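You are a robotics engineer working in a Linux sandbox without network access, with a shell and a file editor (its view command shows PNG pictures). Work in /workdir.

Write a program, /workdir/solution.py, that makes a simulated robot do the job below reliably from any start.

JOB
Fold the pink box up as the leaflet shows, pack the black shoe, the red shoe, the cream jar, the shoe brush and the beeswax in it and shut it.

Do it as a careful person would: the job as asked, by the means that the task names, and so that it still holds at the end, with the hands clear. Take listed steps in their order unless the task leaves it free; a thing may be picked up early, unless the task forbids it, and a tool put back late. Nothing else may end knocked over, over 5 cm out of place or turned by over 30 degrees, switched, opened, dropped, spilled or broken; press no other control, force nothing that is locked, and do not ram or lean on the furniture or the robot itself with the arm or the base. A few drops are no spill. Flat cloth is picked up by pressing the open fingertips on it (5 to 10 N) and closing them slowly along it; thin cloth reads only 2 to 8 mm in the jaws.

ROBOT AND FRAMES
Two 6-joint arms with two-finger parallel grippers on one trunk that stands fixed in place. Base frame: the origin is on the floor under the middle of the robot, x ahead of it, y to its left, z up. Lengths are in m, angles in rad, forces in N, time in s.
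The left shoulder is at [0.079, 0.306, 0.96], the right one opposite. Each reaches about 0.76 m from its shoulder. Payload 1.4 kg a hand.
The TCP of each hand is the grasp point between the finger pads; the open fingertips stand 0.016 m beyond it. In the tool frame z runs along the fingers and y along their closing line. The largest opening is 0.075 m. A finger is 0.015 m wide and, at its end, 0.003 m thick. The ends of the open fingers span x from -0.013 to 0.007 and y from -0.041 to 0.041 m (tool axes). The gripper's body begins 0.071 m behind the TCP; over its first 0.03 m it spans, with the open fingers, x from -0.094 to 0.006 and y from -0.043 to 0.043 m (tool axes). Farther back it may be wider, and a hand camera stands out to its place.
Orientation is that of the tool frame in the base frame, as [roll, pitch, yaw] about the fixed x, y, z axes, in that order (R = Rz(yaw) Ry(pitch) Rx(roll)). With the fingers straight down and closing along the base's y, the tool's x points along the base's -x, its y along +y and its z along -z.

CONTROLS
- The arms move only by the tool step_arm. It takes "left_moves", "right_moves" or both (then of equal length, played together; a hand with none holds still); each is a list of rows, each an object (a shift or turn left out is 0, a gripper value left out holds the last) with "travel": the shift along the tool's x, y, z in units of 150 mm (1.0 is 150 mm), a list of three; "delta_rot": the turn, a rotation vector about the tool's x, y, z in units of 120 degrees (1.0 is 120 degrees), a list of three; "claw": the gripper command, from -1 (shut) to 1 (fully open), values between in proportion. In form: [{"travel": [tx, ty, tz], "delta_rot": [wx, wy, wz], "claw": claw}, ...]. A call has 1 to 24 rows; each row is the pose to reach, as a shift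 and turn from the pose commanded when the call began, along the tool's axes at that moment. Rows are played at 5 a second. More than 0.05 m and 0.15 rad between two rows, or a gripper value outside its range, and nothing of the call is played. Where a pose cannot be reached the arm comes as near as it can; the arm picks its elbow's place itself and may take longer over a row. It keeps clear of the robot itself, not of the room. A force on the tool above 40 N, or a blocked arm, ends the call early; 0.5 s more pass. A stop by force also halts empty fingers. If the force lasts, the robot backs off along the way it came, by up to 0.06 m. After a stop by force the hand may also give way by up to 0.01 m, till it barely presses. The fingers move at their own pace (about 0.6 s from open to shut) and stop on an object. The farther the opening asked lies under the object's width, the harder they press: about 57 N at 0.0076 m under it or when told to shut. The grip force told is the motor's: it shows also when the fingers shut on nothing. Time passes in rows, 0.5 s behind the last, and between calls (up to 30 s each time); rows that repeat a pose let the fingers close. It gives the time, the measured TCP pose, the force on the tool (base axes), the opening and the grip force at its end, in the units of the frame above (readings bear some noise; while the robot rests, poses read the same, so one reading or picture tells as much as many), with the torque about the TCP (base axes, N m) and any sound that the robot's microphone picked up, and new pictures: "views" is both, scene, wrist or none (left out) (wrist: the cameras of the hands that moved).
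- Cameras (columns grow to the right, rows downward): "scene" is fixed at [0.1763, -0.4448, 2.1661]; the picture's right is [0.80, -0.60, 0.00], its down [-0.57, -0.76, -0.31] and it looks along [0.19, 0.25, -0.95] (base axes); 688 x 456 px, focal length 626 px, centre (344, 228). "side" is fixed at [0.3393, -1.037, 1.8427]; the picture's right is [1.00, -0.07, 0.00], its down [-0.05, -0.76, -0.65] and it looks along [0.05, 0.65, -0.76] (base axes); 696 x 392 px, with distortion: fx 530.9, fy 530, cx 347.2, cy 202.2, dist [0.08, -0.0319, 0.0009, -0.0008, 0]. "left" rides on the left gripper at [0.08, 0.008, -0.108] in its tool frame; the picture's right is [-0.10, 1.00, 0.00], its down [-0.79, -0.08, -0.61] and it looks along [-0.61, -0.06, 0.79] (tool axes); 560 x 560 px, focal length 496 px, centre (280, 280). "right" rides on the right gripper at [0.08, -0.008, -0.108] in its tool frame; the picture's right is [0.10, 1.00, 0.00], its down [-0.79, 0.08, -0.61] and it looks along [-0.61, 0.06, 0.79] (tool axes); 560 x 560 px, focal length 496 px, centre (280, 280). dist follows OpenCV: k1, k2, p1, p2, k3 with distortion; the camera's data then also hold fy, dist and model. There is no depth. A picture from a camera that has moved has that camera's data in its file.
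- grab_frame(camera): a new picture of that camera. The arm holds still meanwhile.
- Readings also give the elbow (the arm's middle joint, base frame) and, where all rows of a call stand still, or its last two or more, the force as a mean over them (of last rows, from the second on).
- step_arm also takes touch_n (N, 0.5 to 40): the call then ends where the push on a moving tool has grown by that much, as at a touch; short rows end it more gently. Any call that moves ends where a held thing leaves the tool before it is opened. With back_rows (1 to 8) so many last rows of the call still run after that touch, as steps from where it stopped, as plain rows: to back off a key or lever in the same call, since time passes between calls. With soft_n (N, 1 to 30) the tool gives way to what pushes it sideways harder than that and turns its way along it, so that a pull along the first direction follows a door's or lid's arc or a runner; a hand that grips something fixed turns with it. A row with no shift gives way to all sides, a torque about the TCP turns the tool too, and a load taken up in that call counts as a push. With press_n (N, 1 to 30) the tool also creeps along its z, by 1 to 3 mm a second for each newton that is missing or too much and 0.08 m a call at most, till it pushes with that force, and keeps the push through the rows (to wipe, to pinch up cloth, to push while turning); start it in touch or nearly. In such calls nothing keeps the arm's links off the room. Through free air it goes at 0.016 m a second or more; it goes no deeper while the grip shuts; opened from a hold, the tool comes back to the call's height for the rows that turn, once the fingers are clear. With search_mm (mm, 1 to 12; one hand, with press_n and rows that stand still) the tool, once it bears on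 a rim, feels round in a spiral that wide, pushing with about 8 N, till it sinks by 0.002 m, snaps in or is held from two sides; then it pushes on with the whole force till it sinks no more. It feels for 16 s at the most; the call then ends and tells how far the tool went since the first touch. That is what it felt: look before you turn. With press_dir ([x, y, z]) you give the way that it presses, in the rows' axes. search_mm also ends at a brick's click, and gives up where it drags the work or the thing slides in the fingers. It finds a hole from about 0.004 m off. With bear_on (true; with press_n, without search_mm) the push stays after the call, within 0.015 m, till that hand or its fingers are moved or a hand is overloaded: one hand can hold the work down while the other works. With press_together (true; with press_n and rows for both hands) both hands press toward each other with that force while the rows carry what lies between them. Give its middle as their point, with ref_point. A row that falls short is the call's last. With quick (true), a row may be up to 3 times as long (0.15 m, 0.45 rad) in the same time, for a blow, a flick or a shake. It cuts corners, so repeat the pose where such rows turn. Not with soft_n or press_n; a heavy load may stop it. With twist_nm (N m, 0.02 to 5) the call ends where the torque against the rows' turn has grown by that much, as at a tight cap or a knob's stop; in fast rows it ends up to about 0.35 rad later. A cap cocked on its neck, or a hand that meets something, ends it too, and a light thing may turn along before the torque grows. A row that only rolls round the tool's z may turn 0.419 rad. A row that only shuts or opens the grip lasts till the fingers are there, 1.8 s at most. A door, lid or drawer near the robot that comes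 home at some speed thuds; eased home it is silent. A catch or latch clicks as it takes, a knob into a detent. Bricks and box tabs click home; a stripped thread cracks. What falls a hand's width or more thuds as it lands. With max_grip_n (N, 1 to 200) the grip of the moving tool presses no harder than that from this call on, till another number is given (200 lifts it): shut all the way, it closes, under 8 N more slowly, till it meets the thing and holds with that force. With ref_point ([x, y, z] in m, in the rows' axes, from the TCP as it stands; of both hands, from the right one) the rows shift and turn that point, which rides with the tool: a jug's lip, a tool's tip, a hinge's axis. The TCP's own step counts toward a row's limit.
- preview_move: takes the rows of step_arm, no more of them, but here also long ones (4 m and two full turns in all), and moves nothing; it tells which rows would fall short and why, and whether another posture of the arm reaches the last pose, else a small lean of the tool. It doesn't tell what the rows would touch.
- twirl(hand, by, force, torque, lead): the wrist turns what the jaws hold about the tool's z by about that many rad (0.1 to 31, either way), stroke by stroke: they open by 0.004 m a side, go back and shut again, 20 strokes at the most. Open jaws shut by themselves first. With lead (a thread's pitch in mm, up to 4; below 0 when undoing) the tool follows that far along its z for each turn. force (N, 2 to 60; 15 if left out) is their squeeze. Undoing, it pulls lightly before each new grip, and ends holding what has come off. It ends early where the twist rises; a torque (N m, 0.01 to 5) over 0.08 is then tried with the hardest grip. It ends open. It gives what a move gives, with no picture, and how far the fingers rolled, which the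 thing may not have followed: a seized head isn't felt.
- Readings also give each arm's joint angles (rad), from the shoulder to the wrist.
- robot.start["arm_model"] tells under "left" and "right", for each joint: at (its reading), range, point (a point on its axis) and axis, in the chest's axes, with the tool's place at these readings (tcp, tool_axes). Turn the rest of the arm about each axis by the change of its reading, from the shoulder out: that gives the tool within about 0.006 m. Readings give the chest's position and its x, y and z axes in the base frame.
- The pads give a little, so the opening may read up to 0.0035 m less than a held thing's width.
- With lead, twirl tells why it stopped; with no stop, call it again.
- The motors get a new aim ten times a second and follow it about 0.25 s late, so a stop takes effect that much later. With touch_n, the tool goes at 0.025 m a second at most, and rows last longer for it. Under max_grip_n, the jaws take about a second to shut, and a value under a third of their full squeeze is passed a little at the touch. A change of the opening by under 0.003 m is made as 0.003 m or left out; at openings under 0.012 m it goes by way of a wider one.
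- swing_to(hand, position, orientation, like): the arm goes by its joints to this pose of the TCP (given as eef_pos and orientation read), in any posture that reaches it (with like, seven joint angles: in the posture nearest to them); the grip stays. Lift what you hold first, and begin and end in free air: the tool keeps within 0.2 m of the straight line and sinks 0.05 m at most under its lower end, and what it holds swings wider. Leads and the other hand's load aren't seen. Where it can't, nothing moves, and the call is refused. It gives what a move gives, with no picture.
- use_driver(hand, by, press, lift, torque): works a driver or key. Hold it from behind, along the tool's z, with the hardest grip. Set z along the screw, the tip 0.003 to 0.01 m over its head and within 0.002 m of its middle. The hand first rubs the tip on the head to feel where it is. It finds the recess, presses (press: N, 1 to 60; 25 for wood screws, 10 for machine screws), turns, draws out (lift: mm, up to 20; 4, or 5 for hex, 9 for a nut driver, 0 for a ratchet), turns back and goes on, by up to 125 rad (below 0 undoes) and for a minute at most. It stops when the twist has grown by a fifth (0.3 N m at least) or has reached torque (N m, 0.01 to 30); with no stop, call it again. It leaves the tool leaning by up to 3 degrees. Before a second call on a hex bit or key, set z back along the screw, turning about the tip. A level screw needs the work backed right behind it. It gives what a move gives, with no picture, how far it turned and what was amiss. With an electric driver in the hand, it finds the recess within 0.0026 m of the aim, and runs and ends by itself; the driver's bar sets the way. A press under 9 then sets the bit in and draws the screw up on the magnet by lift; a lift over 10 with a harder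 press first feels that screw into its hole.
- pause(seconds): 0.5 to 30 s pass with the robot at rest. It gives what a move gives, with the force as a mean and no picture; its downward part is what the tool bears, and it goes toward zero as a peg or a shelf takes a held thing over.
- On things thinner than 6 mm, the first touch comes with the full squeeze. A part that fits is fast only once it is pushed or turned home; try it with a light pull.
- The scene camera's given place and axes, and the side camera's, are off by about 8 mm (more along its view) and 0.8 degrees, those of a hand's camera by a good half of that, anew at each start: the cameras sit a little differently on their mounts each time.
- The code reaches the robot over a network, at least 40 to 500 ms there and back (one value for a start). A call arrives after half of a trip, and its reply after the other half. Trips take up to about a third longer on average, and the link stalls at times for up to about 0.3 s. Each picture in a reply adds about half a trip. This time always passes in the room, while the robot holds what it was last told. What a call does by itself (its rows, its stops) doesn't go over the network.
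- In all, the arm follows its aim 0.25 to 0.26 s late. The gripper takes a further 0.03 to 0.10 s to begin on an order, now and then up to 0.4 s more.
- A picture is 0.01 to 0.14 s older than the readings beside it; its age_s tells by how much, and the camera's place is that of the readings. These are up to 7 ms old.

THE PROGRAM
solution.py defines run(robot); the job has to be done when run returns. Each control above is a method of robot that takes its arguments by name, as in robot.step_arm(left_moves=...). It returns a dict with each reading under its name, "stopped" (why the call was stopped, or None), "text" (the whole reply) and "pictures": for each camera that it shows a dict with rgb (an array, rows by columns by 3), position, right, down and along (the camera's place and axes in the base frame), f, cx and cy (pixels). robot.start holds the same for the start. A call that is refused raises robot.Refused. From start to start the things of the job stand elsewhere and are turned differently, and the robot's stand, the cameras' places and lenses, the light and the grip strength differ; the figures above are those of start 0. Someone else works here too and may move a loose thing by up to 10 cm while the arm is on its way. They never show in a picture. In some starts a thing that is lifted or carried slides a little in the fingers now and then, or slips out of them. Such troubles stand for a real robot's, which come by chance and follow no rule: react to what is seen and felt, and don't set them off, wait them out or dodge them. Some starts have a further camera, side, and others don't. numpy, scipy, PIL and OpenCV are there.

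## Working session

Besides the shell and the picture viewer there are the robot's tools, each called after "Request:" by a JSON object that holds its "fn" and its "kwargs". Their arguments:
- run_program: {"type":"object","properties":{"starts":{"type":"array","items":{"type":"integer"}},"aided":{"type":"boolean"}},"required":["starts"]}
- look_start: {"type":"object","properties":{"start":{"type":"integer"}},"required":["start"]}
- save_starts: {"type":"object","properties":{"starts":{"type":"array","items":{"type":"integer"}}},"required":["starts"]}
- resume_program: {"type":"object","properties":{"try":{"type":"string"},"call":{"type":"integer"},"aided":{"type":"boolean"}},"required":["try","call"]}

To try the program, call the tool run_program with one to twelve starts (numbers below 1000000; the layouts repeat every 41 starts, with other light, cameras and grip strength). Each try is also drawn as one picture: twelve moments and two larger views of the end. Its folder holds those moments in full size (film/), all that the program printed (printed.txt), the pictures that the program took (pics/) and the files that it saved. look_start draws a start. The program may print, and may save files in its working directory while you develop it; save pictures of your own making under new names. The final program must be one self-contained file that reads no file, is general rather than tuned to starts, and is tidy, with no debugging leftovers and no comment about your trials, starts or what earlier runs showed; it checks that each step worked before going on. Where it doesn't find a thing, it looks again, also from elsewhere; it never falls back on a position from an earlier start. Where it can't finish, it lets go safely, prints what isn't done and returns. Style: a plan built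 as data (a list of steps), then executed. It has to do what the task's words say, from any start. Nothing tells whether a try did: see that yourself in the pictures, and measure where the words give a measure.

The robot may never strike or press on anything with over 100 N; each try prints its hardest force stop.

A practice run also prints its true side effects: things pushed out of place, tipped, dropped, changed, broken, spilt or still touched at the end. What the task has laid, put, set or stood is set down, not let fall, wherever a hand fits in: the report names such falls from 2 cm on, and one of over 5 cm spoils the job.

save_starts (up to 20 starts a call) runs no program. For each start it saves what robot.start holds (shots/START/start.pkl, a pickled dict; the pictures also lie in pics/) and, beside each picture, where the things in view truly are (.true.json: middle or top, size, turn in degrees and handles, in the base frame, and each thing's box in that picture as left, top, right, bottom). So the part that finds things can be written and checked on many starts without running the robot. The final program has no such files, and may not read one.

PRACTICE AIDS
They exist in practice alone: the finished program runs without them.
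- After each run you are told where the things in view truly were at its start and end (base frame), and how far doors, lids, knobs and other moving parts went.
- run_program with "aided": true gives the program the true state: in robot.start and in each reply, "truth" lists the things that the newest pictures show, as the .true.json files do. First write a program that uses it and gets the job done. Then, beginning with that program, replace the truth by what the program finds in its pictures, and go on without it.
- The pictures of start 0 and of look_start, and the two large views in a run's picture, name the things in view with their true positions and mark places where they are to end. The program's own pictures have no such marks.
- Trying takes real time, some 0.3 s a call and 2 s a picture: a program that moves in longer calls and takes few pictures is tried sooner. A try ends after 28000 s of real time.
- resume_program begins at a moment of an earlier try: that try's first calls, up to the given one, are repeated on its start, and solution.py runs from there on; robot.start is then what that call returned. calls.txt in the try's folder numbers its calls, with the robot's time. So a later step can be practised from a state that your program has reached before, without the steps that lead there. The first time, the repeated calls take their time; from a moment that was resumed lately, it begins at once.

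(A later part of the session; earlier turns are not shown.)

```bash
cd /workdir && cat src/f_plan.py src/e_start.py
```

```text
# ---------------------------------------------------------------- arranging the two arms

FINGER_END = 6.3            # half the width of a fingertip
ENOUGH = 22.0               # more room than this is worth nothing
FRONT = family("front wall") + ["left front ear", "right front ear"]


class Way:
    """A way to use one hand on the box. It is laid out in the box's frame, and then given to an arm."""

    cost = 0.0

    def given(self, arm, box):
        way = copy.copy(self)
        way.arm, way.frame = arm, box @ self.frame
        return way

    def follow(self, before, after):
        """Go along with the box when it turns out to be a little elsewhere."""
        self.frame = after @ inverse(before) @ self.frame

    def miss(self):
        """How far the fingertip is from where it was sent, in the base frame."""
        return self.arm.goal.point(self.arm.tool()) - self.arm.goal.point()


class Finger(Way):
    """One finger, steered in the cross-section of a crease: x outward and z up from the hinge line."""

    def __init__(self, frame, sense, pitch, along=0.0):
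        self.frame, self.sense, self.along, self.pitch = frame, sense, along, pitch
        self.cost = abs(pitch) / 8

    def at(self, x, z, lean, gap, force=(0, 0), inner=False):
        """The outer finger's tip, or the inner one's, at a point; lean tips the hand outward."""
        spot = np.array([-FINGER_END * np.sign(self.pitch), self.sense * (gap if inner else -gap) / 2, TIP])
        turn = ry(lean) @ rz(90 * self.sense) @ DOWN @ ry(self.pitch)
        return Pose(self.frame @ shift(x, self.along, z) @ turn @ shift(*-spot), gap,
                    self.frame[:3, :3] @ (force[0], 0, force[1]), spot)

    def place(self):
        return self.arm.goal.point(inverse(self.frame) @ self.arm.tool())[::2]

    def push(self):
        return (self.arm.push() @ self.frame[:3, :3])[::2]


class Hold(Way):
    """Both open fingertips pressing the blank to the table."""

    def __init__(self, spot, roll, lean, force, gap=OPEN):
        self.frame, self.turn = shift(*spot, CARD), rz(roll) @ DOWN @ ry(lean)
        self.spot = np.array([-FINGER_END * np.sign(lean), 0, TIP])
        self.force, self.gap, self.cost = force, gap, abs(lean) / 15

    def at(self, height, share=0.0):
        return Pose(self.frame @ shift(z=height) @ self.turn @ shift(*-self.spot), self.gap,
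                    self.frame[:3, :3] @ self.force * share, self.spot)

    def outline(self):
        return [self.at(65), self.at(32), self.at(0), self.at(0, 1)]


def holds(spots, rolls, force):
    return [Hold(spot, roll + flip, lean, force)
            for spot in spots for roll in rolls for flip in (0, 180) for lean in (-30, -15, 0, 15, 30)]


class Pinch(Way):
    """The jaws hold an upright wall from above."""

    def __init__(self, wall, thickness, roll, lean):
        self.frame, self.wall, self.gap, self.cost = np.eye(4), wall, thickness + 18, abs(lean) / 10
        self.turn = rz(roll) @ DOWN @ ry(lean) @ shift(z=-TIP)

    def at(self, height, share=0.0):
        return Pose(self.frame @ self.wall @ self.turn @ shift(z=-height), self.gap * (1 - share))

    def outline(self):
        return [self.at(55), self.at(28), self.at(0), self.at(0, 1)]


def pinches(walls, thickness):
    return [Pinch(wall, thickness, roll, lean) for wall in walls for roll in (0, 180) for lean in (-30, -15, 0, 15, 30)]


def front_pinches(*places, height=31):
    return pinches([shift(x, -67.4, height) for x in places], 9.6)


def nearby(points, poses, distance):
    places = poses.tool[..., :3, 3].reshape(-1, 3)
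    return points[((points > places.min(0) - distance) & (points < places.max(0) + distance)).all(1)]


def sweep(arm, poses, obstacles, tall=NOTHING, spare=-3):
    """Pose by pose, the room that an arm has, and the balls that it fills: truly, as read and as commanded."""
    world, hand = arm.cell.world, arm.hand
    expected, command, room = arm.plan(poses)
    frames = links(hand, np.stack([expected + world.offsets(hand), expected, command], -2))
    filled = balls(frames, poses.gap[..., None])
    filled[..., 0, :, :] = apply(world.stand(hand), filled[..., 0, :, :])
    tips = apply(poses.tool, np.multiply.outer(poses.gap, [(0, 0.5, 0), (0, -0.5, 0)]) + (0, 0, TIP))
    rooms = [room, 100 - length(frames[6][..., 2, :3, 3] - frames[6][..., 1, :3, 3]),
             (distance_to(ROUND_BEAM, filled[..., ::2, :, :]) - np.maximum(RADII, 8)).min((-1, -2)),
             np.where((tips[..., 2] < TABLE + 3.5) | (poses.force[..., 2:] < -6), arm.cell.inside_table(tips), ENOUGH).min(-1),
             hand_clearance(poses.tool, poses.gap, nearby(obstacles, poses, 220)) + spare]
    tall = np.r_[tall, obstacles[obstacles[:, 2] > TABLE + 70]]
    if len(tall):
        distances = cKDTree(tall).query(filled[..., 0, BEHIND_HAND, :], distance_upper_bound=110)[0]
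        rooms.append((distances - RADII[BEHIND_HAND]).min(-1))
    return np.minimum(np.min(rooms, 0), ENOUGH), filled


def between(these, those):
    """The least room between the balls of two arms: truly, and as the robot reckons when it moves either."""
    these, those = these[..., (0, 2, 1, 2), :, :] - (350, 0, 900), those[..., (0, 1, 2, 2), :, :] - (350, 0, 900)
    these, those = these.astype(np.float32), those.astype(np.float32)
    squares = (these ** 2).sum(-1)[..., None] + (those ** 2).sum(-1)[..., None, :] - 2 * these @ those.swapaxes(-1, -2)
    return (np.sqrt(abs(squares)) - np.maximum(RADII[:, None] + RADII, 10)).min((-1, -2, -3))


class Ways:
    """Those of some ways for which the box itself leaves room. It is given as points, at once or for each pose."""

    def __init__(self, ways, points):
        poses = stack([stack(way.outline()) for way in ways])
        stages = points if isinstance(points, list) else [points] * poses.gap.shape[1]
        room = np.min([hand_clearance(poses.tool[:, i], poses.gap[:, i], stage) + 3 for i, stage in enumerate(stages)], 0)
        room, self.body = np.minimum(room, hand_bottom(poses.tool, poses.gap).min(1)), np.r_[stages[0], stages[-2]]
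        self.ways, self.poses = np.array(ways)[room > 0], poses[room > 0]
        self.room, self.tall = np.minimum(room[room > 0] * 2, ENOUGH), self.body[self.body[:, 2] > 70][::3]

    def open_to(self, arm, box, obstacles, spare=-3):
        """The ways that an arm can go when the box is at a place, as (way, room, balls) and the best first."""
        poses = self.poses.moved(box)
        index = np.flatnonzero(slack(solve(arm.hand, poses.tool)).min(1) > -3)
        if not len(index) or distance_to(BEAM, apply(box, self.body[::2])).min(initial=ENOUGH) < 6:
            return []
        room, filled = sweep(arm, poses[index], obstacles, apply(box, self.tall), spare)
        found = zip(self.ways[index], np.minimum(room.min(1), self.room[index]), filled)
        return sorted([option for option in found if option[1] > 0], key=lambda option: option[0].cost - option[1])


def pair_up(arm, box, work, help, least):
    """An arm's best working way, with the best way for the other one to help if that is wanted: (score, ways)."""
    cell, best, helpers = arm.cell, (least, []), None
    other = cell.arms[OTHER[arm.hand]]
    for way, room, filled in work.open_to(arm, box, cell.fixtures):
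        if room - way.cost <= best[0]:
            break
        if help is None:
            return room - way.cost, [way.given(arm, box)]
        helpers = help.open_to(other, box, cell.fixtures) if helpers is None else helpers
        hopes = np.array([min(room, its_room) - way.cost - helper.cost for helper, its_room, _ in helpers])
        for first in range(0, len(helpers), 12):
            group = [i for i in np.argsort(-hopes, kind="stable")[first:first + 12] if hopes[i] > best[0]]
            if not group:
                break
            theirs = np.array([helpers[i][2] for i in group])
            spare = np.minimum(between(filled, theirs[:, -1:]).min(1), between(filled[:1], theirs[:, :-1]).min(1))
            scores = np.minimum(hopes[group], spare - way.cost - [helpers[i][0].cost for i in group])
            if scores.max() > best[0]:
                best = scores.max(), [way.given(arm, box), helpers[group[scores.argmax()]][0].given(other, box)]
    return best


def arrange(cell, phases, box, least):
    """The best score above the least, and the ways, for one hand to work through phases given as (work, help)."""
    best = least, []
    for arm in cell.arms.values():
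        score, ways = ENOUGH, []
        for work, help in phases:
            its_score, its_ways = pair_up(arm, box, work, help, best[0])
            score, ways = min(score, its_score), ways + its_ways
            if not its_ways:
                break
        else:
            best = score, ways
    return best
# ---------------------------------------------------------------- getting about, looking round and calibrating

EYE = np.array([80.0, 0, -108.0])               # a hand camera's place in the tool
GAZE = unit([-0.39, 0, 0.92])                   # the middle of the part of its picture that the fingers leave free


def upright(hand, point, lean=0.0, tilt=0.0, roll=0.0):
    """The tool's turn over a point: leaning out from the arm's foot, tilted sideways and rolled."""
    return rz(bearing(point[0] - 60, point[1] - 300 * SIDE[hand])) @ ry(-lean) @ rx(tilt) @ rz(roll) @ DOWN


def aimed(turn, target, distance):
    """The tool pose with the given turn whose camera looks at the target."""
    return shift(*(np.asarray(target) - apply(turn, EYE + GAZE * distance))) @ turn


def steepness(eye, target):
    return bearing(length((eye - target)[..., :2]), (eye - target)[..., 2])


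def raised(arm, tool, height):
    """A pose so much higher; where the arm needs that, drawn in or out or leaning out. It may still be out of reach."""
    centre = shift(*tool[:3, 3]) @ rz(bearing(*(tool - FOOT[arm.hand])[:2, 3]))
    draws, leans = grid((0, 12, 25, 45, 70, -25, -50), (0, 6, 12, 20, 30)).T
    tools = centre @ shift(-draws, 0, height) @ ry(-leans) @ inverse(centre) @ tool
    margins = arm.plan(Pose(tools))[2]
    return tools[np.where(margins > 1.5, abs(draws) + 2 * leans, 1000 - margins).argmin()] if height > 0 else tool


def travel(arm, pose):
    """Go to a pose, high enough for the hand and its load to pass over all that stands on the table."""
    obstacles, best, ends = arm.cell.obstacles(), (-np.inf, None), np.array([arm.goal.tool, pose.tool])
    for level in TABLE + np.array([0, 100, 140, 180, 220, 260, 300]):
        lifted = np.array([raised(arm, end, level - end[2, 3]) for end in ends])
        if level > TABLE and (arm.plan(Pose(lifted))[2] < np.minimum(arm.plan(Pose(ends))[2], 1)).any():
            continue
        q = solve(arm.hand, np.array([ends[0], *lifted, ends[1]]))
        way = forward(arm.hand, np.concatenate([np.linspace(q[i], q[i + 1], count)[1:] for i, count in enumerate((4, 24, 4))]))
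        room = hand_clearance(way, np.full(len(way), OPEN), obstacles)
        if arm.load is not None:
            room = np.minimum(room, cKDTree(obstacles).query(apply(way, arm.load))[0].min(1))
        room = room[np.min(length(way[:, None, :3, 3] - ends[:, :3, 3]), 1) > 15].min(initial=ENOUGH)
        best = max(best, (room, lifted, way), key=lambda option: option[0])
        if room >= ENOUGH:
            break
    if arm.load is not None:
        return arm.move(*map(Pose, best[2]), step=30, turn=7, holding=True)
    up, over = best[1]
    if up[2, 3] > ends[0, 2, 3]:
        arm.move(Pose(up), step=40)
    arm.swing(Pose(over, pose.gap))
    if over[2, 3] > ends[1, 2, 3]:
        arm.move(pose, step=35)


def park(cell, *hands, back=0):
    """Take hands out of the way and out of the scene camera's view."""
    for hand in hands or HANDS:
        arm, place = cell.arms[hand], (200 - 140 * back, (560 + 40 * back) * SIDE[hand], 990)
        if length(arm.goal.tool[:3, 3] - place) > 30 or arm.goal.gap < OPEN - 3:
            travel(arm, Pose(shift(*place) @ upright(hand, place), OPEN))


def back_off(arm):
    """Set down what the hand holds, let go, and draw the fingers out of whatever they are in."""
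    if arm.goal.force.any() or length(arm.push()) > 2:
        arm.move(Pose(arm.tool()), step=15)
    arm.astray = 0.0
    if arm.load is not None and arm.gap() > 8:
        drop = apply(arm.goal.tool, arm.load)[:, 2].min() - TABLE
        for _ in range(int(drop / 8) + 1):
            arm.move(Pose(shift(z=-8) @ arm.goal.tool, 0.0))
            if arm.push()[2] < -3:
                break
    arm.load, gap = None, min(arm.gap() + 14, OPEN)
    if arm.goal.tool[2, 3] < TABLE + 200:
        arm.move(*[Pose(arm.goal.tool, gap)] * 3, max_grip_n=200)
        with contextlib.suppress(Stuck):
            arm.move(Pose(arm.goal.tool @ shift(z=-30)), step=10)
        while arm.goal.tool[2, 3] < TABLE + 200:
            arm.move(Pose(raised(arm, arm.goal.tool, 40)), step=15)


def withdraw(cell):
    """Free both hands and park them, as far as that can be done."""
    steps = [functools.partial(back_off, arm) for arm in cell.arms.values()]
    for step in steps + [functools.partial(park, cell, hand) for hand in HANDS * 2]:
        with contextlib.suppress(Stuck, cell.robot.Refused):
            step()


def find_box(world, view):
    """Bring the box's place up to date from a picture of the whole table, also if it has been moved."""
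    best = 0.0, None
    for reach, turn, grain in ((0, 0, 0), (40, 16, 6), (140, 56, 10), (260, 180, 16)):
        state = world.state
        for _ in range(2 if reach and world.loose_creases() else 1):
            if reach:
                state = world.search_box(view, 16, 6, world.search_box(view, reach, turn, state, grain), grain=4)
            trial = copy.deepcopy(world)
            trial.set_box(world.box(state), *((20, 8) if reach else (4, 1.5)))
            trial.search_angles(view)
            state = trial.state
        best = max(best, (trial.see_box(view), trial), key=lambda fit: fit[0])
        if best[0] > (0.8 if reach < 40 else 0.6):
            world.state, world.covariance = best[1].state, best[1].covariance
            return
    raise Stuck("the box cannot be made out")


def peek(arm, target, like=None, distance=260):
    """A picture of a spot, taken as steeply as can be and from a pose that is like another one."""
    choices = grid((-10, 5, 20, 35), [0], range(-120, 121, 20))
    poses = stack([Pose(aimed(upright(arm.hand, target, *choice), target, distance), OPEN) for choice in choices])
    room = sweep(arm, poses, arm.cell.obstacles(), spare=-10)[0] * (steepness(apply(poses.tool, EYE), target) > 42)
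    expect(room.max() > 5, f"the {arm.hand} hand cannot get a view")
    costs = length(solve(arm.hand, poses.tool) - solve(arm.hand, arm.goal.tool if like is None else like)) + choices[:, 0] / 25
    travel(arm, poses[np.where(room > 5, costs, np.inf).argmin()])
    return arm.cell.look(arm.hand)


def find_thing(cell, view, name):
    """Look for a thing where it was, and then all over the table."""
    tiles = grid(np.arange(cell.near_edge + 90, 800, 180), np.arange(cell.left_edge - 90, -720, -180))
    last = [([cell.things[name][:2, 3]], 20)] if name in cell.things else []
    for centres, reach in last + [(tiles, 94)]:
        score, pose = see_thing(view, cell.world, name, centres, reach)
        if score > SURE[name] and cell.inside_table(pose[:2, 3]) > -5:
            cell.things[name] = pose
            return True
    return False


def look_round(cell, names):
    """Search the table with the hands' cameras, for things that the camera over it does not show."""
    spots = grid(cell.near_edge + np.array([90, 290]), np.arange(cell.left_edge - 90, -640, -200))
    for spot in sorted(spots, key=lambda spot: spot[1]):
        arm = cell.arms[HANDS[int(spot[1] < 0)]]
        if all(name in cell.things for name in names):
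            break
        with contextlib.suppress(Stuck, cell.robot.Refused):
            park(cell, OTHER[arm.hand])
            view = peek(arm, (*spot, TABLE), distance=370)
            for name in names:
                if name not in cell.things:
                    find_thing(cell, view, name)
    park(cell)


def survey(cell, surroundings=False):
    """With the hands parked, see where the box and the loose things are, and if wanted all else."""
    world = cell.world
    park(cell)
    view = cell.look("scene")
    find_box(world, view)
    if surroundings:
        cell.near_edge, cell.left_edge = see_table(view, world)
    missing = [name for name in THINGS if name not in cell.packed and not find_thing(cell, view, name)]
    if surroundings:
        leaflet, match = see_leaflet(view, world)
        expect(match > 0.6, "the leaflet cannot be made out")
        cell.fixtures = apply(leaflet, LEAFLET)
        cell.fixtures = np.r_[cell.fixtures, see_bystanders(view, world, cell.obstacles())]
    unknown = [name for name in missing if name not in cell.things]
    if unknown:
        park(cell, back=1)
        view = cell.look("scene")
        unknown = [name for name in unknown if not find_thing(cell, view, name)]
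    if unknown and all(arm.calibrated for arm in cell.arms.values()):
        look_round(cell, unknown)
    take_stock(cell)
    print("  survey", world.state[:3], believed(world), "|", truebox(), hinges(), "missing", missing, thing_errors(cell))  #D


def calibration_views(cell, hand, count):
    """Poses as unlike each other as can be from which the hand's camera sees the blank's rim."""
    arm, box, random = cell.arms[hand], cell.world.box(), np.random.default_rng(len(cell.setbacks))
    corners = apply(box, [(x, y, 0) for x in (-135, 135) for y in (-125, 110, 230)])
    poses = stack([Pose(aimed(upright(hand, target, *random.uniform((-10, -35, -100), (35, 35, 100))), target,
                              random.uniform(250, 330)), OPEN) for target in random.choice(corners, 1500)])
    x, y, z = poses.point().T
    poses = poses[(x > 250) & (x < 500) & (y * SIDE[hand] > -130) & (np.minimum(z, apply(poses.tool, EYE)[:, 2]) > TABLE + 100)]
    poses = poses[sweep(arm, poses, cell.fixtures, spare=-30)[0] > 15]
    joints = arm.plan(poses)[0] * (2, 2, 2, 1.5, 1.5, 0.7)
    chosen = [np.linalg.norm(joints - joints.mean(0), axis=1).argmin()]
    while len(chosen) < count:
        chosen.append(np.linalg.norm(joints[:, None] - joints[chosen], axis=2).min(1).argmax())
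    return [poses[i] for i in chosen]


def calibrate(cell, hand, wanted=7):
    """Learn where an arm's fingers truly are from pictures of them and of the flat blank, which must lie still."""
    arm, world = cell.arms[hand], cell.world
    before, fingers, matched = copy.deepcopy(world), False, 0
    for pose in calibration_views(cell, hand, 2 * wanted):
        try:
            travel(arm, pose)
        except cell.robot.Refused:
            continue
        view = cell.look(hand)
        fingers = fingers or world.see_fingers(view)
        if matched < 2:
            matched += world.see_box(view, world.search_box(view, 48, 8), (30, 20)) > 0.6
        else:
            matched += world.see_box(view) > 0.6
        if fingers and matched >= wanted:
            break
    park(cell, hand)
    after, view = copy.deepcopy(before), cell.look("scene")
    find_box(after, view)
    if not fingers or matched < wanted or (apart(after.box(), before.box()) > (3, 1)).any():
        cell.world = after
        raise Stuck(f"the {hand} arm's calibration did not come out")
    world.see_box(view)
    arm.calibrated = True
```

```bash
cd /workdir && cat src/h_pack.py src/i_move.py
```

```text
# ---------------------------------------------------------------- handling the things

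SLOTS = {"black shoe": (47, -24, 0), "red shoe": (47, 32, 0), "cream jar": (-82, -20, 0),
         "shoe brush": (-62, 40, 0), "beeswax": (-35, -20, 90)}
HOVER = 80.0


class Grasp(Way):
    """The jaws take a thing across, pitched along it. If they come skewed or tilted, they turn it their way as they shut."""

    def __init__(self, name, across, pitch, along, skew=0, tilt=0, play=15):
        long, wide, high = THINGS[name]
        self.frame, self.kind = np.eye(4), (across % 180 * (long > wide), pitch, along)
        self.width = long if abs(sin(across)) > 0.9 else wide
        self.gap = min(self.width / cos(skew) + 2 * play, OPEN)
        spot = shift(z=max(high / 2, 14, 12 + self.gap / 2 * abs(sin(tilt)))) @ rz(across) @ shift(along)
        hand = DOWN @ ry(pitch) @ shift(z=10 - TIP)
        self.held, self.turn = spot @ hand, rz(skew) @ spot @ rx(tilt) @ hand
        self.cost = abs(pitch) / 10 + abs(skew) / 4 + abs(tilt) / 3 + abs(along) / 6 + (15 - play) / 4 + (self.width > wide)

    def at(self, height, gap):
        return Pose(self.frame @ shift(z=height) @ self.turn, gap)

    def outline(self):
        return [self.at(height, self.gap) for height in (HOVER, 35, 0)]


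@functools.cache
def grasps(name, plain):
    """The ways to pick a thing up, plain or of all kinds, and the ways to set it down."""
    long, wide, _ = THINGS[name]
    turns = range(0, 360, 30 if long == wide else 90 if long < 60 else 180)
    choices = list(itertools.product(turns, range(-45, 46, 15), (0,) if plain or long < 60 else (0, -long // 5, long // 5)))
    skews = (0,) if long == wide else (0, -15, 15, -30, 30)
    manners = itertools.product(skews, (0,) if plain else (0, -12, 12, -24, 24), (15,) if plain else (15, 5))
    picks = [Grasp(name, *choice, *manner) for manner in manners for choice in choices]
    return Ways(picks, NOTHING), [Grasp(name, *choice, play=1) for choice in choices]


class Transfers:
    """The ways in which either hand can pick a thing up, to choose from for a goal."""

    def __init__(self, cell, name, obstacles):
        for plain in (True, False):
            picks, places = grasps(name, plain)
            found = {arm: picks.open_to(arm, cell.things[name], obstacles, -3 if plain else 4) for arm in cell.arms.values()}
            self.hope = max((room - pick.cost for options in found.values() for pick, room, _ in options), default=-np.inf)
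            if self.hope > 8:
                break
        self.allowance = np.clip(8 - self.hope, 0, 30)      # a thing that is hard to take is taken all the same
        self.hope, self.options, self.easy = self.hope + self.allowance, [], False
        for arm, options in found.items():
            best = {pick.kind: (room, pick.given(arm, cell.things[name])) for pick, room, _ in reversed(options)}
            if best:
                self.options.append((arm, best, Ways([place for place in places if place.kind in best], NOTHING)))
            self.easy |= plain and any(abs(pick.kind[1]) <= 15 and room > 7 for room, pick in best.values())

    def best(self, goal, obstacles, least, spare):
        """The best score above the least, and the pick and the place that have it."""
        best = least, []
        for arm, picks, places in self.options:
            for place, room, _ in places.open_to(arm, goal, obstacles, spare):
                its_room, pick = picks[place.kind]
                score = min(min(room, its_room) - pick.cost + self.allowance, room)
                if score > best[0]:
                    best = score, [pick, place.given(arm, goal)]
        return best


def look_for(cell, view, name, expected):
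    """A thing's pose near where it is expected, turned as little from that as can be. A grazing view tells nothing."""
    score, seen = see_thing(view, cell.world, name, [expected[:2, 3]], 26, expected[2, 3] - TABLE)
    print("  look", name, "%.2f" % score, None if seen is None else place_of(seen) - place_of(expected), "%.0f" % steepness(cell.world.camera(view)[:3, 3], expected[:3, 3]))  #D
    if score > LIKELY[name] and steepness(cell.world.camera(view)[:3, 3], expected[:3, 3]) > 38:
        return shift(*seen[:3, 3]) @ rz(place_of(expected)[2] + wrap(place_of(seen)[2] - place_of(expected)[2], min(LOOKS[name][3], 180)))


def aim_at(cell, view, name, pick):
    """Make sure that the thing still lies where the pick expects it, and let the pick follow it."""
    seen = look_for(cell, view, name, pick.frame)
    if seen is None:
        del cell.things[name]
    else:
        cell.things[name] = seen
    expect(seen is not None and (apart(seen, pick.frame) < (20, 20)).all(), f"the {name} is not where it was")
    pick.frame = seen


def pick_up(cell, name, pick):
    arm = pick.arm
    park(cell, OTHER[arm.hand])
    aim_at(cell, peek(arm, apply(pick.frame, (0, 0, 15)), pick.at(HOVER, OPEN).tool), name, pick)
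    travel(arm, pick.at(HOVER, pick.gap))
    arm.move(pick.at(45, pick.gap))
    if steepness(apply(arm.tool(), EYE), pick.frame[:3, 3]) > 45:
        aim_at(cell, cell.look(arm.hand), name, pick)
        arm.move(pick.at(40, pick.gap))
    arm.settle(1.5)
    arm.move(pick.at(0, pick.gap), step=12)
    show("astride", pick)
    expect(pick.miss()[2] < 6, f"the fingers came down on the {name}")
    arm.move(*[pick.at(0, 0.0)] * 7, max_grip_n=20)
    show("gripped", pick)
    expect(0.68 * pick.width < arm.gap() < pick.width + 9, f"the {name} is not between the jaws")
    arm.load = apply(inverse(pick.held), thing_points(name))
    arm.move(pick.at(15, 0.0), pick.at(50, 0.0), step=15, holding=True)


def set_down(cell, name, place):
    """Lower the thing to its place, allowing for how it has slid in the jaws. Tells whether it is seen to lie there."""
    arm, goal = place.arm, place.frame
    travel(arm, place.at(50, 0.0))
    arm.settle(1.5)
    expect(arm.gap() > 10, f"the {name} slipped from the jaws")
    held = arm.tool() @ inverse(place.held)
    held = box_at(*place_of(held)) @ shift(z=held[2, 3] - TABLE)
    seen = look_for(cell, cell.look(arm.hand), name, held)
    if seen is not None:
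        slid, turned = apply(inverse(arm.tool()), seen[:3, 3]) - apply(inverse(arm.tool()), held[:3, 3]), apart(seen, held)[1]
        if abs(slid[1]) < 5 and turned < 16 and max(length(slid), turned) > 3:
            place.frame = goal @ inverse(seen) @ held
    cell.things[name] = goal
    arm.move(place.at(40, 0.0), place.at(10, 0.0), place.at(-2, 0.0), step=10, holding=True)
    show("down", place)
    expect(place.miss()[2] < 13, f"the {name} did not come down to its place")
    gap = arm.gap() + 10
    arm.move(*[place.at(-1, gap)] * 3, max_grip_n=200)
    arm.load = None
    arm.move(place.at(35, gap), place.at(HOVER, gap), step=15)
    seen = look_for(cell, cell.look(arm.hand), name, goal)
    if seen is not None and (apart(seen, goal) < (20, 25)).all():
        cell.things[name] = seen
        return True
    return False


def slots(cell, name, box):
    """A thing's places in the box: one, or two while it is empty. At the first the shoes lie to the left."""
    ends = [np.sign(pose[0, 3] * SLOTS[other][0]) for other, pose in cell.packed.items()][:1]
    x, y, yaw = SLOTS[name]
    return [box @ shift(x * end, y, CARD) @ rz(yaw) for end in ends or np.copysign(1, box[1, 0]) * np.array([1, -1])]


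def take_stock(cell):
    """Count as packed what lies in the folded box, near enough to its place there."""
    box = cell.world.box()
    for name, pose in list(cell.things.items()) if cell.world.angle("inner wall") > 80 else ():
        if any((apart(pose, slot, min(LOOKS[name][3], 180)) < (22, 28)).all() for slot in slots(cell, name, box)):
            cell.packed[name] = shift(z=CARD) @ inverse(box) @ box_at(*place_of(cell.things.pop(name)))


def transfer(cell, name, pick, place):
    """Take a thing into the box or to another place on the table; if it will not go there, take it back."""
    pick_up(cell, name, pick)
    del cell.things[name]
    try:
        if set_down(cell, name, place):
            take_stock(cell)
    except (Stuck, cell.robot.Refused):
        cell.things.pop(name, None)
        if pick.arm.load is not None and pick.arm.gap() > 10:
            set_down(cell, name, pick)
        raise
    cell.put_aside.add(name)


class Space:
    """The part of the table that the box and the hands are going to need."""

    def __init__(self, cell, boxes, poses=()):
        points = surface(cell.world.angles(), lowest=0)
        floor = np.r_[points[points[:, 2] < 50, :2], grid(range(-100, 101, 25), range(-50, 51, 25))]
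        floor = apply(np.array([cell.world.box(), *boxes]), np.c_[floor, np.zeros(len(floor))])[..., :2]
        self.floor, self.poses = cKDTree(floor.reshape(-1, 2)), stack(poses) if poses else None

    def room(self, points):
        """How much room a thing, given as points, leaves."""
        room = self.floor.query(points[:, :2])[0].min() - 14
        return room if self.poses is None else min(room, hand_clearance(self.poses.tool, self.poses.gap, points).min() - 6)


def ways_aside(cell, name, space):
    """The pick and place that take a thing out of a space: far from the table's middle, but in easy reach."""
    obstacles = cell.obstacles(name)
    goals = box_at(*grid(np.arange(cell.near_edge + 34, 600, 25), np.arange(cell.left_edge - 34, -600, -25), range(0, 180, 30)).T)
    points = apply(goals, thing_points(name)[::3])
    crowding = np.maximum(45 - cKDTree(obstacles).query(points, distance_upper_bound=50)[0].min(1), 0)
    reach = np.min([length(goals[:, :2, 3] - foot[:2, 3]) for foot in FOOT.values()], 0)
    costs = np.maximum(400 - length(goals[:, :2, 3] - (390, 0)), 0) / 15 + crowding / 4 + np.maximum(abs(reach - 340) - 120, 0) / 8
    usable = (cell.inside_table(points).min(1) > 8) & (crowding < 25) & (space.floor.query(points[..., :2], distance_upper_bound=30)[0].min(1) > 24)
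    transfers, best = Transfers(cell, name, obstacles), (-np.inf, [])
    for i in sorted(np.flatnonzero(usable), key=costs.__getitem__):
        if min(transfers.hope, 14) - costs[i] <= best[0]:
            break
        if space.room(points[i]) > 10:
            score, ways = transfers.best(goals[i], obstacles, max(best[0] + costs[i], 0), -10)
            best = max(best, (min(score, 14) - costs[i] if ways else -np.inf, ways), key=lambda option: option[0])
    if best[1]: print("== aside", name, "%.0f" % best[0], best[1][0].arm.hand, place_of(cell.things[name]), place_of(best[1][1].frame))  #D
    return best[1]


def make_room(cell, space):
    """Put aside what lies in a space; tells whether anything did."""
    rooms = {name: space.room(apply(pose, thing_points(name))) for name, pose in cell.things.items()}
    crowding = sorted((name for name in rooms if rooms[name] < 0), key=rooms.get, reverse=True)
    for name in crowding:
        ways = ways_aside(cell, name, space)
        expect(ways, f"there is no place to put the {name} aside")
        transfer(cell, name, *ways)
    return bool(crowding)


# ---------------------------------------------------------------- moving the box

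def glide(stops):
    """The box's poses, at most 20 mm and 5 degrees apart, on the straight ways between places."""
    stops = np.array(stops)
    legs = [np.linspace(a, b, int(max(length((b - a)[:2]) / 20, abs(b - a)[2] / 5)) + 2)[1:] for a, b in zip(stops, stops[1:])]
    return box_at(*np.concatenate([stops[:1], *legs]).T)


def box_room(cell, boxes):
    """The room that the box has at some poses: to the fixtures, to the robot, and before it tips off the table."""
    points = apply(boxes, surface(cell.world.angles(), lowest=0)[::2])
    rooms = [cKDTree(cell.fixtures).query(points, distance_upper_bound=40)[0] - 5, distance_to(BEAM, points),
             length(points[..., :2]) - COLUMN, cell.inside_table(apply(boxes, [(0, 0, 0), (0, 55, 0)])) - 30]
    return np.min([room.min(-1) for room in rooms], 0)


class Routes:
    """The ways on which the box has room to go from where it is: straight, or by a spot on which it is turned."""

    def __init__(self, cell):
        self.cell, self.start, self.spans = cell, place_of(cell.world.box()), {}
        self.least = min(10, box_room(cell, cell.world.box()) - 2)

    def clear(self, boxes):
        return box_room(self.cell, boxes) >= self.least

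    def span(self, spot):
        """The least and the greatest turn that the box can make on a spot."""
        if spot not in self.spans:
            self.spans[spot] = 1, -1
            if self.clear(glide([self.start, (*spot, self.start[2])])).all():
                clear = self.clear(box_at(*spot, self.start[2] + np.arange(0, 361, 6)))
                self.spans[spot] = 6 - 6 * np.cumprod(clear[::-1]).sum(), 6 * np.cumprod(clear).sum() - 6
        return self.spans[spot]

    def to(self, goal):
        """The box's poses on the shortest way to a goal, if there is one."""
        start, goal, options = self.start, place_of(goal), []
        turn = wrap(goal[2] - start[2])
        for turn in (turn, turn - np.copysign(360, turn)):
            options += [(turn, None)] + [(turn, spot) for spot in itertools.product(range(250, 501, 25), range(-240, 241, 40))]

        def stops(turn, spot):
            return np.array([start] + ([(*spot, start[2]), (*spot, start[2] + turn)] if spot else []) + [(*goal[:2], start[2] + turn)])

        for turn, spot in sorted(options, key=lambda option: length(np.diff(stops(*option), axis=0) * (1, 1, 4)).sum()):
            if spot is None or self.span(spot)[0] <= turn <= self.span(spot)[1]:
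                if self.clear(glide(stops(turn, spot)[-2:])).all():
                    return glide(stops(turn, spot))


class Press:
    """Shut fingertips that press on a spot of the flat blank and take it along."""

    FORCE, DRAG = 9.0, 0.4
    SPOTS = [(panel.format(end), (sign * x, y)) for sign, end in zip((-1, 1), ENDS) for panel, x, y in (
        ("inner wall", 100, -140), ("front wall", 105, -91), ("{} front ear", 142, -94), ("{} back ear", 142, 88),
        ("back wall", 105, 88), ("{} wing", 133, 175), ("lid", 95, 130), ("lid", 95, 215), ("lid flap", 85, 252))]

    def __init__(self, arm, spot, lean):
        self.arm, self.spot, self.lean = arm, np.array([*spot, CARD]), lean

    def at(self, box, height=0.0, way=None):
        """Over the spot, or pressing on it and dragging it some way."""
        point, end = apply(box, self.spot) + (0, 0, height), np.array([-FINGER_END * np.sign(self.lean), 0, TIP])
        force = (0, 0, 0) if way is None else self.FORCE * (self.DRAG * unit(way) - (0, 0, 1))
        return Pose(shift(*point) @ upright(self.arm.hand, point, self.lean) @ shift(*-end), 0.0, force, end)

    def along(self, boxes):
        return [self.at(box, 0, way) for box, way in zip(boxes, np.gradient(apply(boxes, self.spot), axis=0))]


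def best_slide(cell, boxes):
    """The two presses that can take the blank farthest through a row of poses, and how many poses that is."""
    angles, options = cell.world.angles(), {}
    flat = [spot for panel, spot in Press.SPOTS if apply(unfold(np.eye(4), angles)[panel], (*spot, 0))[2] < 1.5]
    for hand, arm in cell.arms.items():
        presses = [Press(arm, spot, lean) for spot in flat for lean in (0, 15, 30)]
        poses = stack([stack([press.at(boxes[0], 60), *press.along(boxes)]) for press in presses])
        room, filled = sweep(arm, poses, cell.fixtures)
        room[:, 1:] = np.minimum(room[:, 1:], hand_clearance(inverse(boxes) @ poses.tool[:, 1:], poses.gap[:, 1:], surface(angles)))
        options[hand] = list(zip(presses, np.minimum.accumulate(room, 1), filled))
    pairs = []
    for (this, this_room, these), (that, that_room, those) in itertools.product(*options.values()):
        span, room = length(this.spot - that.spot), np.minimum(this_room, that_room)
        if span > 150 and room[2] > 5:
            cost = max(300 - span, 0) / 15 + (this.lean + that.lean) / 10
            pairs.append(((room > 5).sum() - 1, min(room[room > 5][-1], 12) - cost, [this, that], these, those))
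    best = (1, 0, None)
    for count, score, presses, these, those in sorted(pairs, key=lambda pair: pair[:2], reverse=True):
        if count > best[0]:
            clear = np.minimum.accumulate(between(these, those)) > 12
            best = max(best, (min(count, clear.sum() - 1), score, presses), key=lambda option: option[:2])
    return best[0], best[2]


def slide(cell, presses, boxes):
    def move(poses, **options):
        cell.move({press.arm: poses(press) for press in presses}, **options)

    park(cell)
    for press in presses:
        travel(press.arm, press.at(boxes[0], 60))
    check_box(cell, HANDS)
    move(lambda press: [press.at(boxes[0], 8)], step=20)
    move(lambda press: [press.at(boxes[0]), press.at(boxes[0], 0, np.zeros(3)), press.along(boxes)[0]], step=6)
    move(lambda press: press.along(boxes)[1:], step=11)
    cell.world.set_box(boxes[-1], 8, 3)
    move(lambda press: [press.at(boxes[-1], 0, np.zeros(3)), press.at(boxes[-1]), Pose(raised(press.arm, press.at(boxes[-1]).tool, 60))], step=12)


def best_pinch(cell, boxes, ways):
    best = (1, -np.inf, None)
    for arm in cell.arms.values():
        rooms = dict(zip(ways.ways, ways.room))
        for count, box in enumerate(boxes, 1):
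            rooms = {way: min(room, rooms[way]) for way, room, _ in ways.open_to(arm, box, cell.fixtures) if way in rooms and room > 5}
            if not rooms:
                break
            way = max(rooms, key=lambda way: rooms[way] - way.cost)
            best = max(best, (count, rooms[way] - way.cost, way.given(arm, boxes[0])), key=lambda option: option[:2])
    return best[0], best[2]


def best_carry(cell, boxes):
    """How far through a row of poses a pinch can take the box, and that pinch. The latched front wall is the best handle."""
    angles = cell.world.angles()
    sides = [f"{end} side" for end in ENDS if angles[f"{end} side"] > 75]
    points = np.r_[surface(angles, sides + FRONT), cell.contents()]
    if angles["inner wall"] > 80:
        count, pinch = best_pinch(cell, boxes, Ways(front_pinches(-95, -50, 0, 50, 95), points))
        if count >= min(len(boxes), 3):
            return count, pinch
    walls = [crease_frame(angles, name) @ ry(4) @ shift(y=y, z=30 if cell.packed else 23) @ rz(90) for name in sides for y in (-35, 0, 35)]
    return best_pinch(cell, boxes, Ways(pinches(walls, CARD), points))


def carry(cell, pinch, boxes):
    with in_place(cell, pinch) as arm:
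        take_hold(pinch)
        start = inverse(cell.world.box())
        arm.move(*[pinch.at(0, 1).moved(box @ start) for box in boxes[1:]], step=14, turn=5)
        arm.settle(1.5)
        pinch.frame = boxes[-1]
        cell.world.set_box(boxes[-1], 6, 2)
        let_go(pinch)


def bring_box(cell, goal):
    """Take the box to a goal leg by leg: by a wall if one stands, else by pressing on it."""
    for _ in range(8):
        if (apart(cell.world.box(), goal) < (10, 4)).all():
            return
        boxes = Routes(cell).to(goal)
        expect(boxes is not None, "the box has no way to where it should go")
        walled = any(cell.world.angle(f"{end} side") > 75 for end in ENDS)
        count, means = (best_carry if walled else best_slide)(cell, boxes)
        expect(count > 1, "the hands cannot move the box on")
        print("== leg", place_of(boxes[0]), place_of(boxes[count - 1]), count, "of", len(boxes), means.arm.hand if walled else [(p.spot[:2], p.lean) for p in means])  #D
        start, leg = inverse(boxes[0]), boxes[:count]
        poses = [means.at(0).moved(box @ start) for box in leg] if walled else [pose for press in means for pose in press.along(leg)]
        if not make_room(cell, Space(cell, boxes, poses)):
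            (carry if walled else slide)(cell, means, leg)
        survey(cell)
    raise Stuck("the box does not get to where it should go")
```

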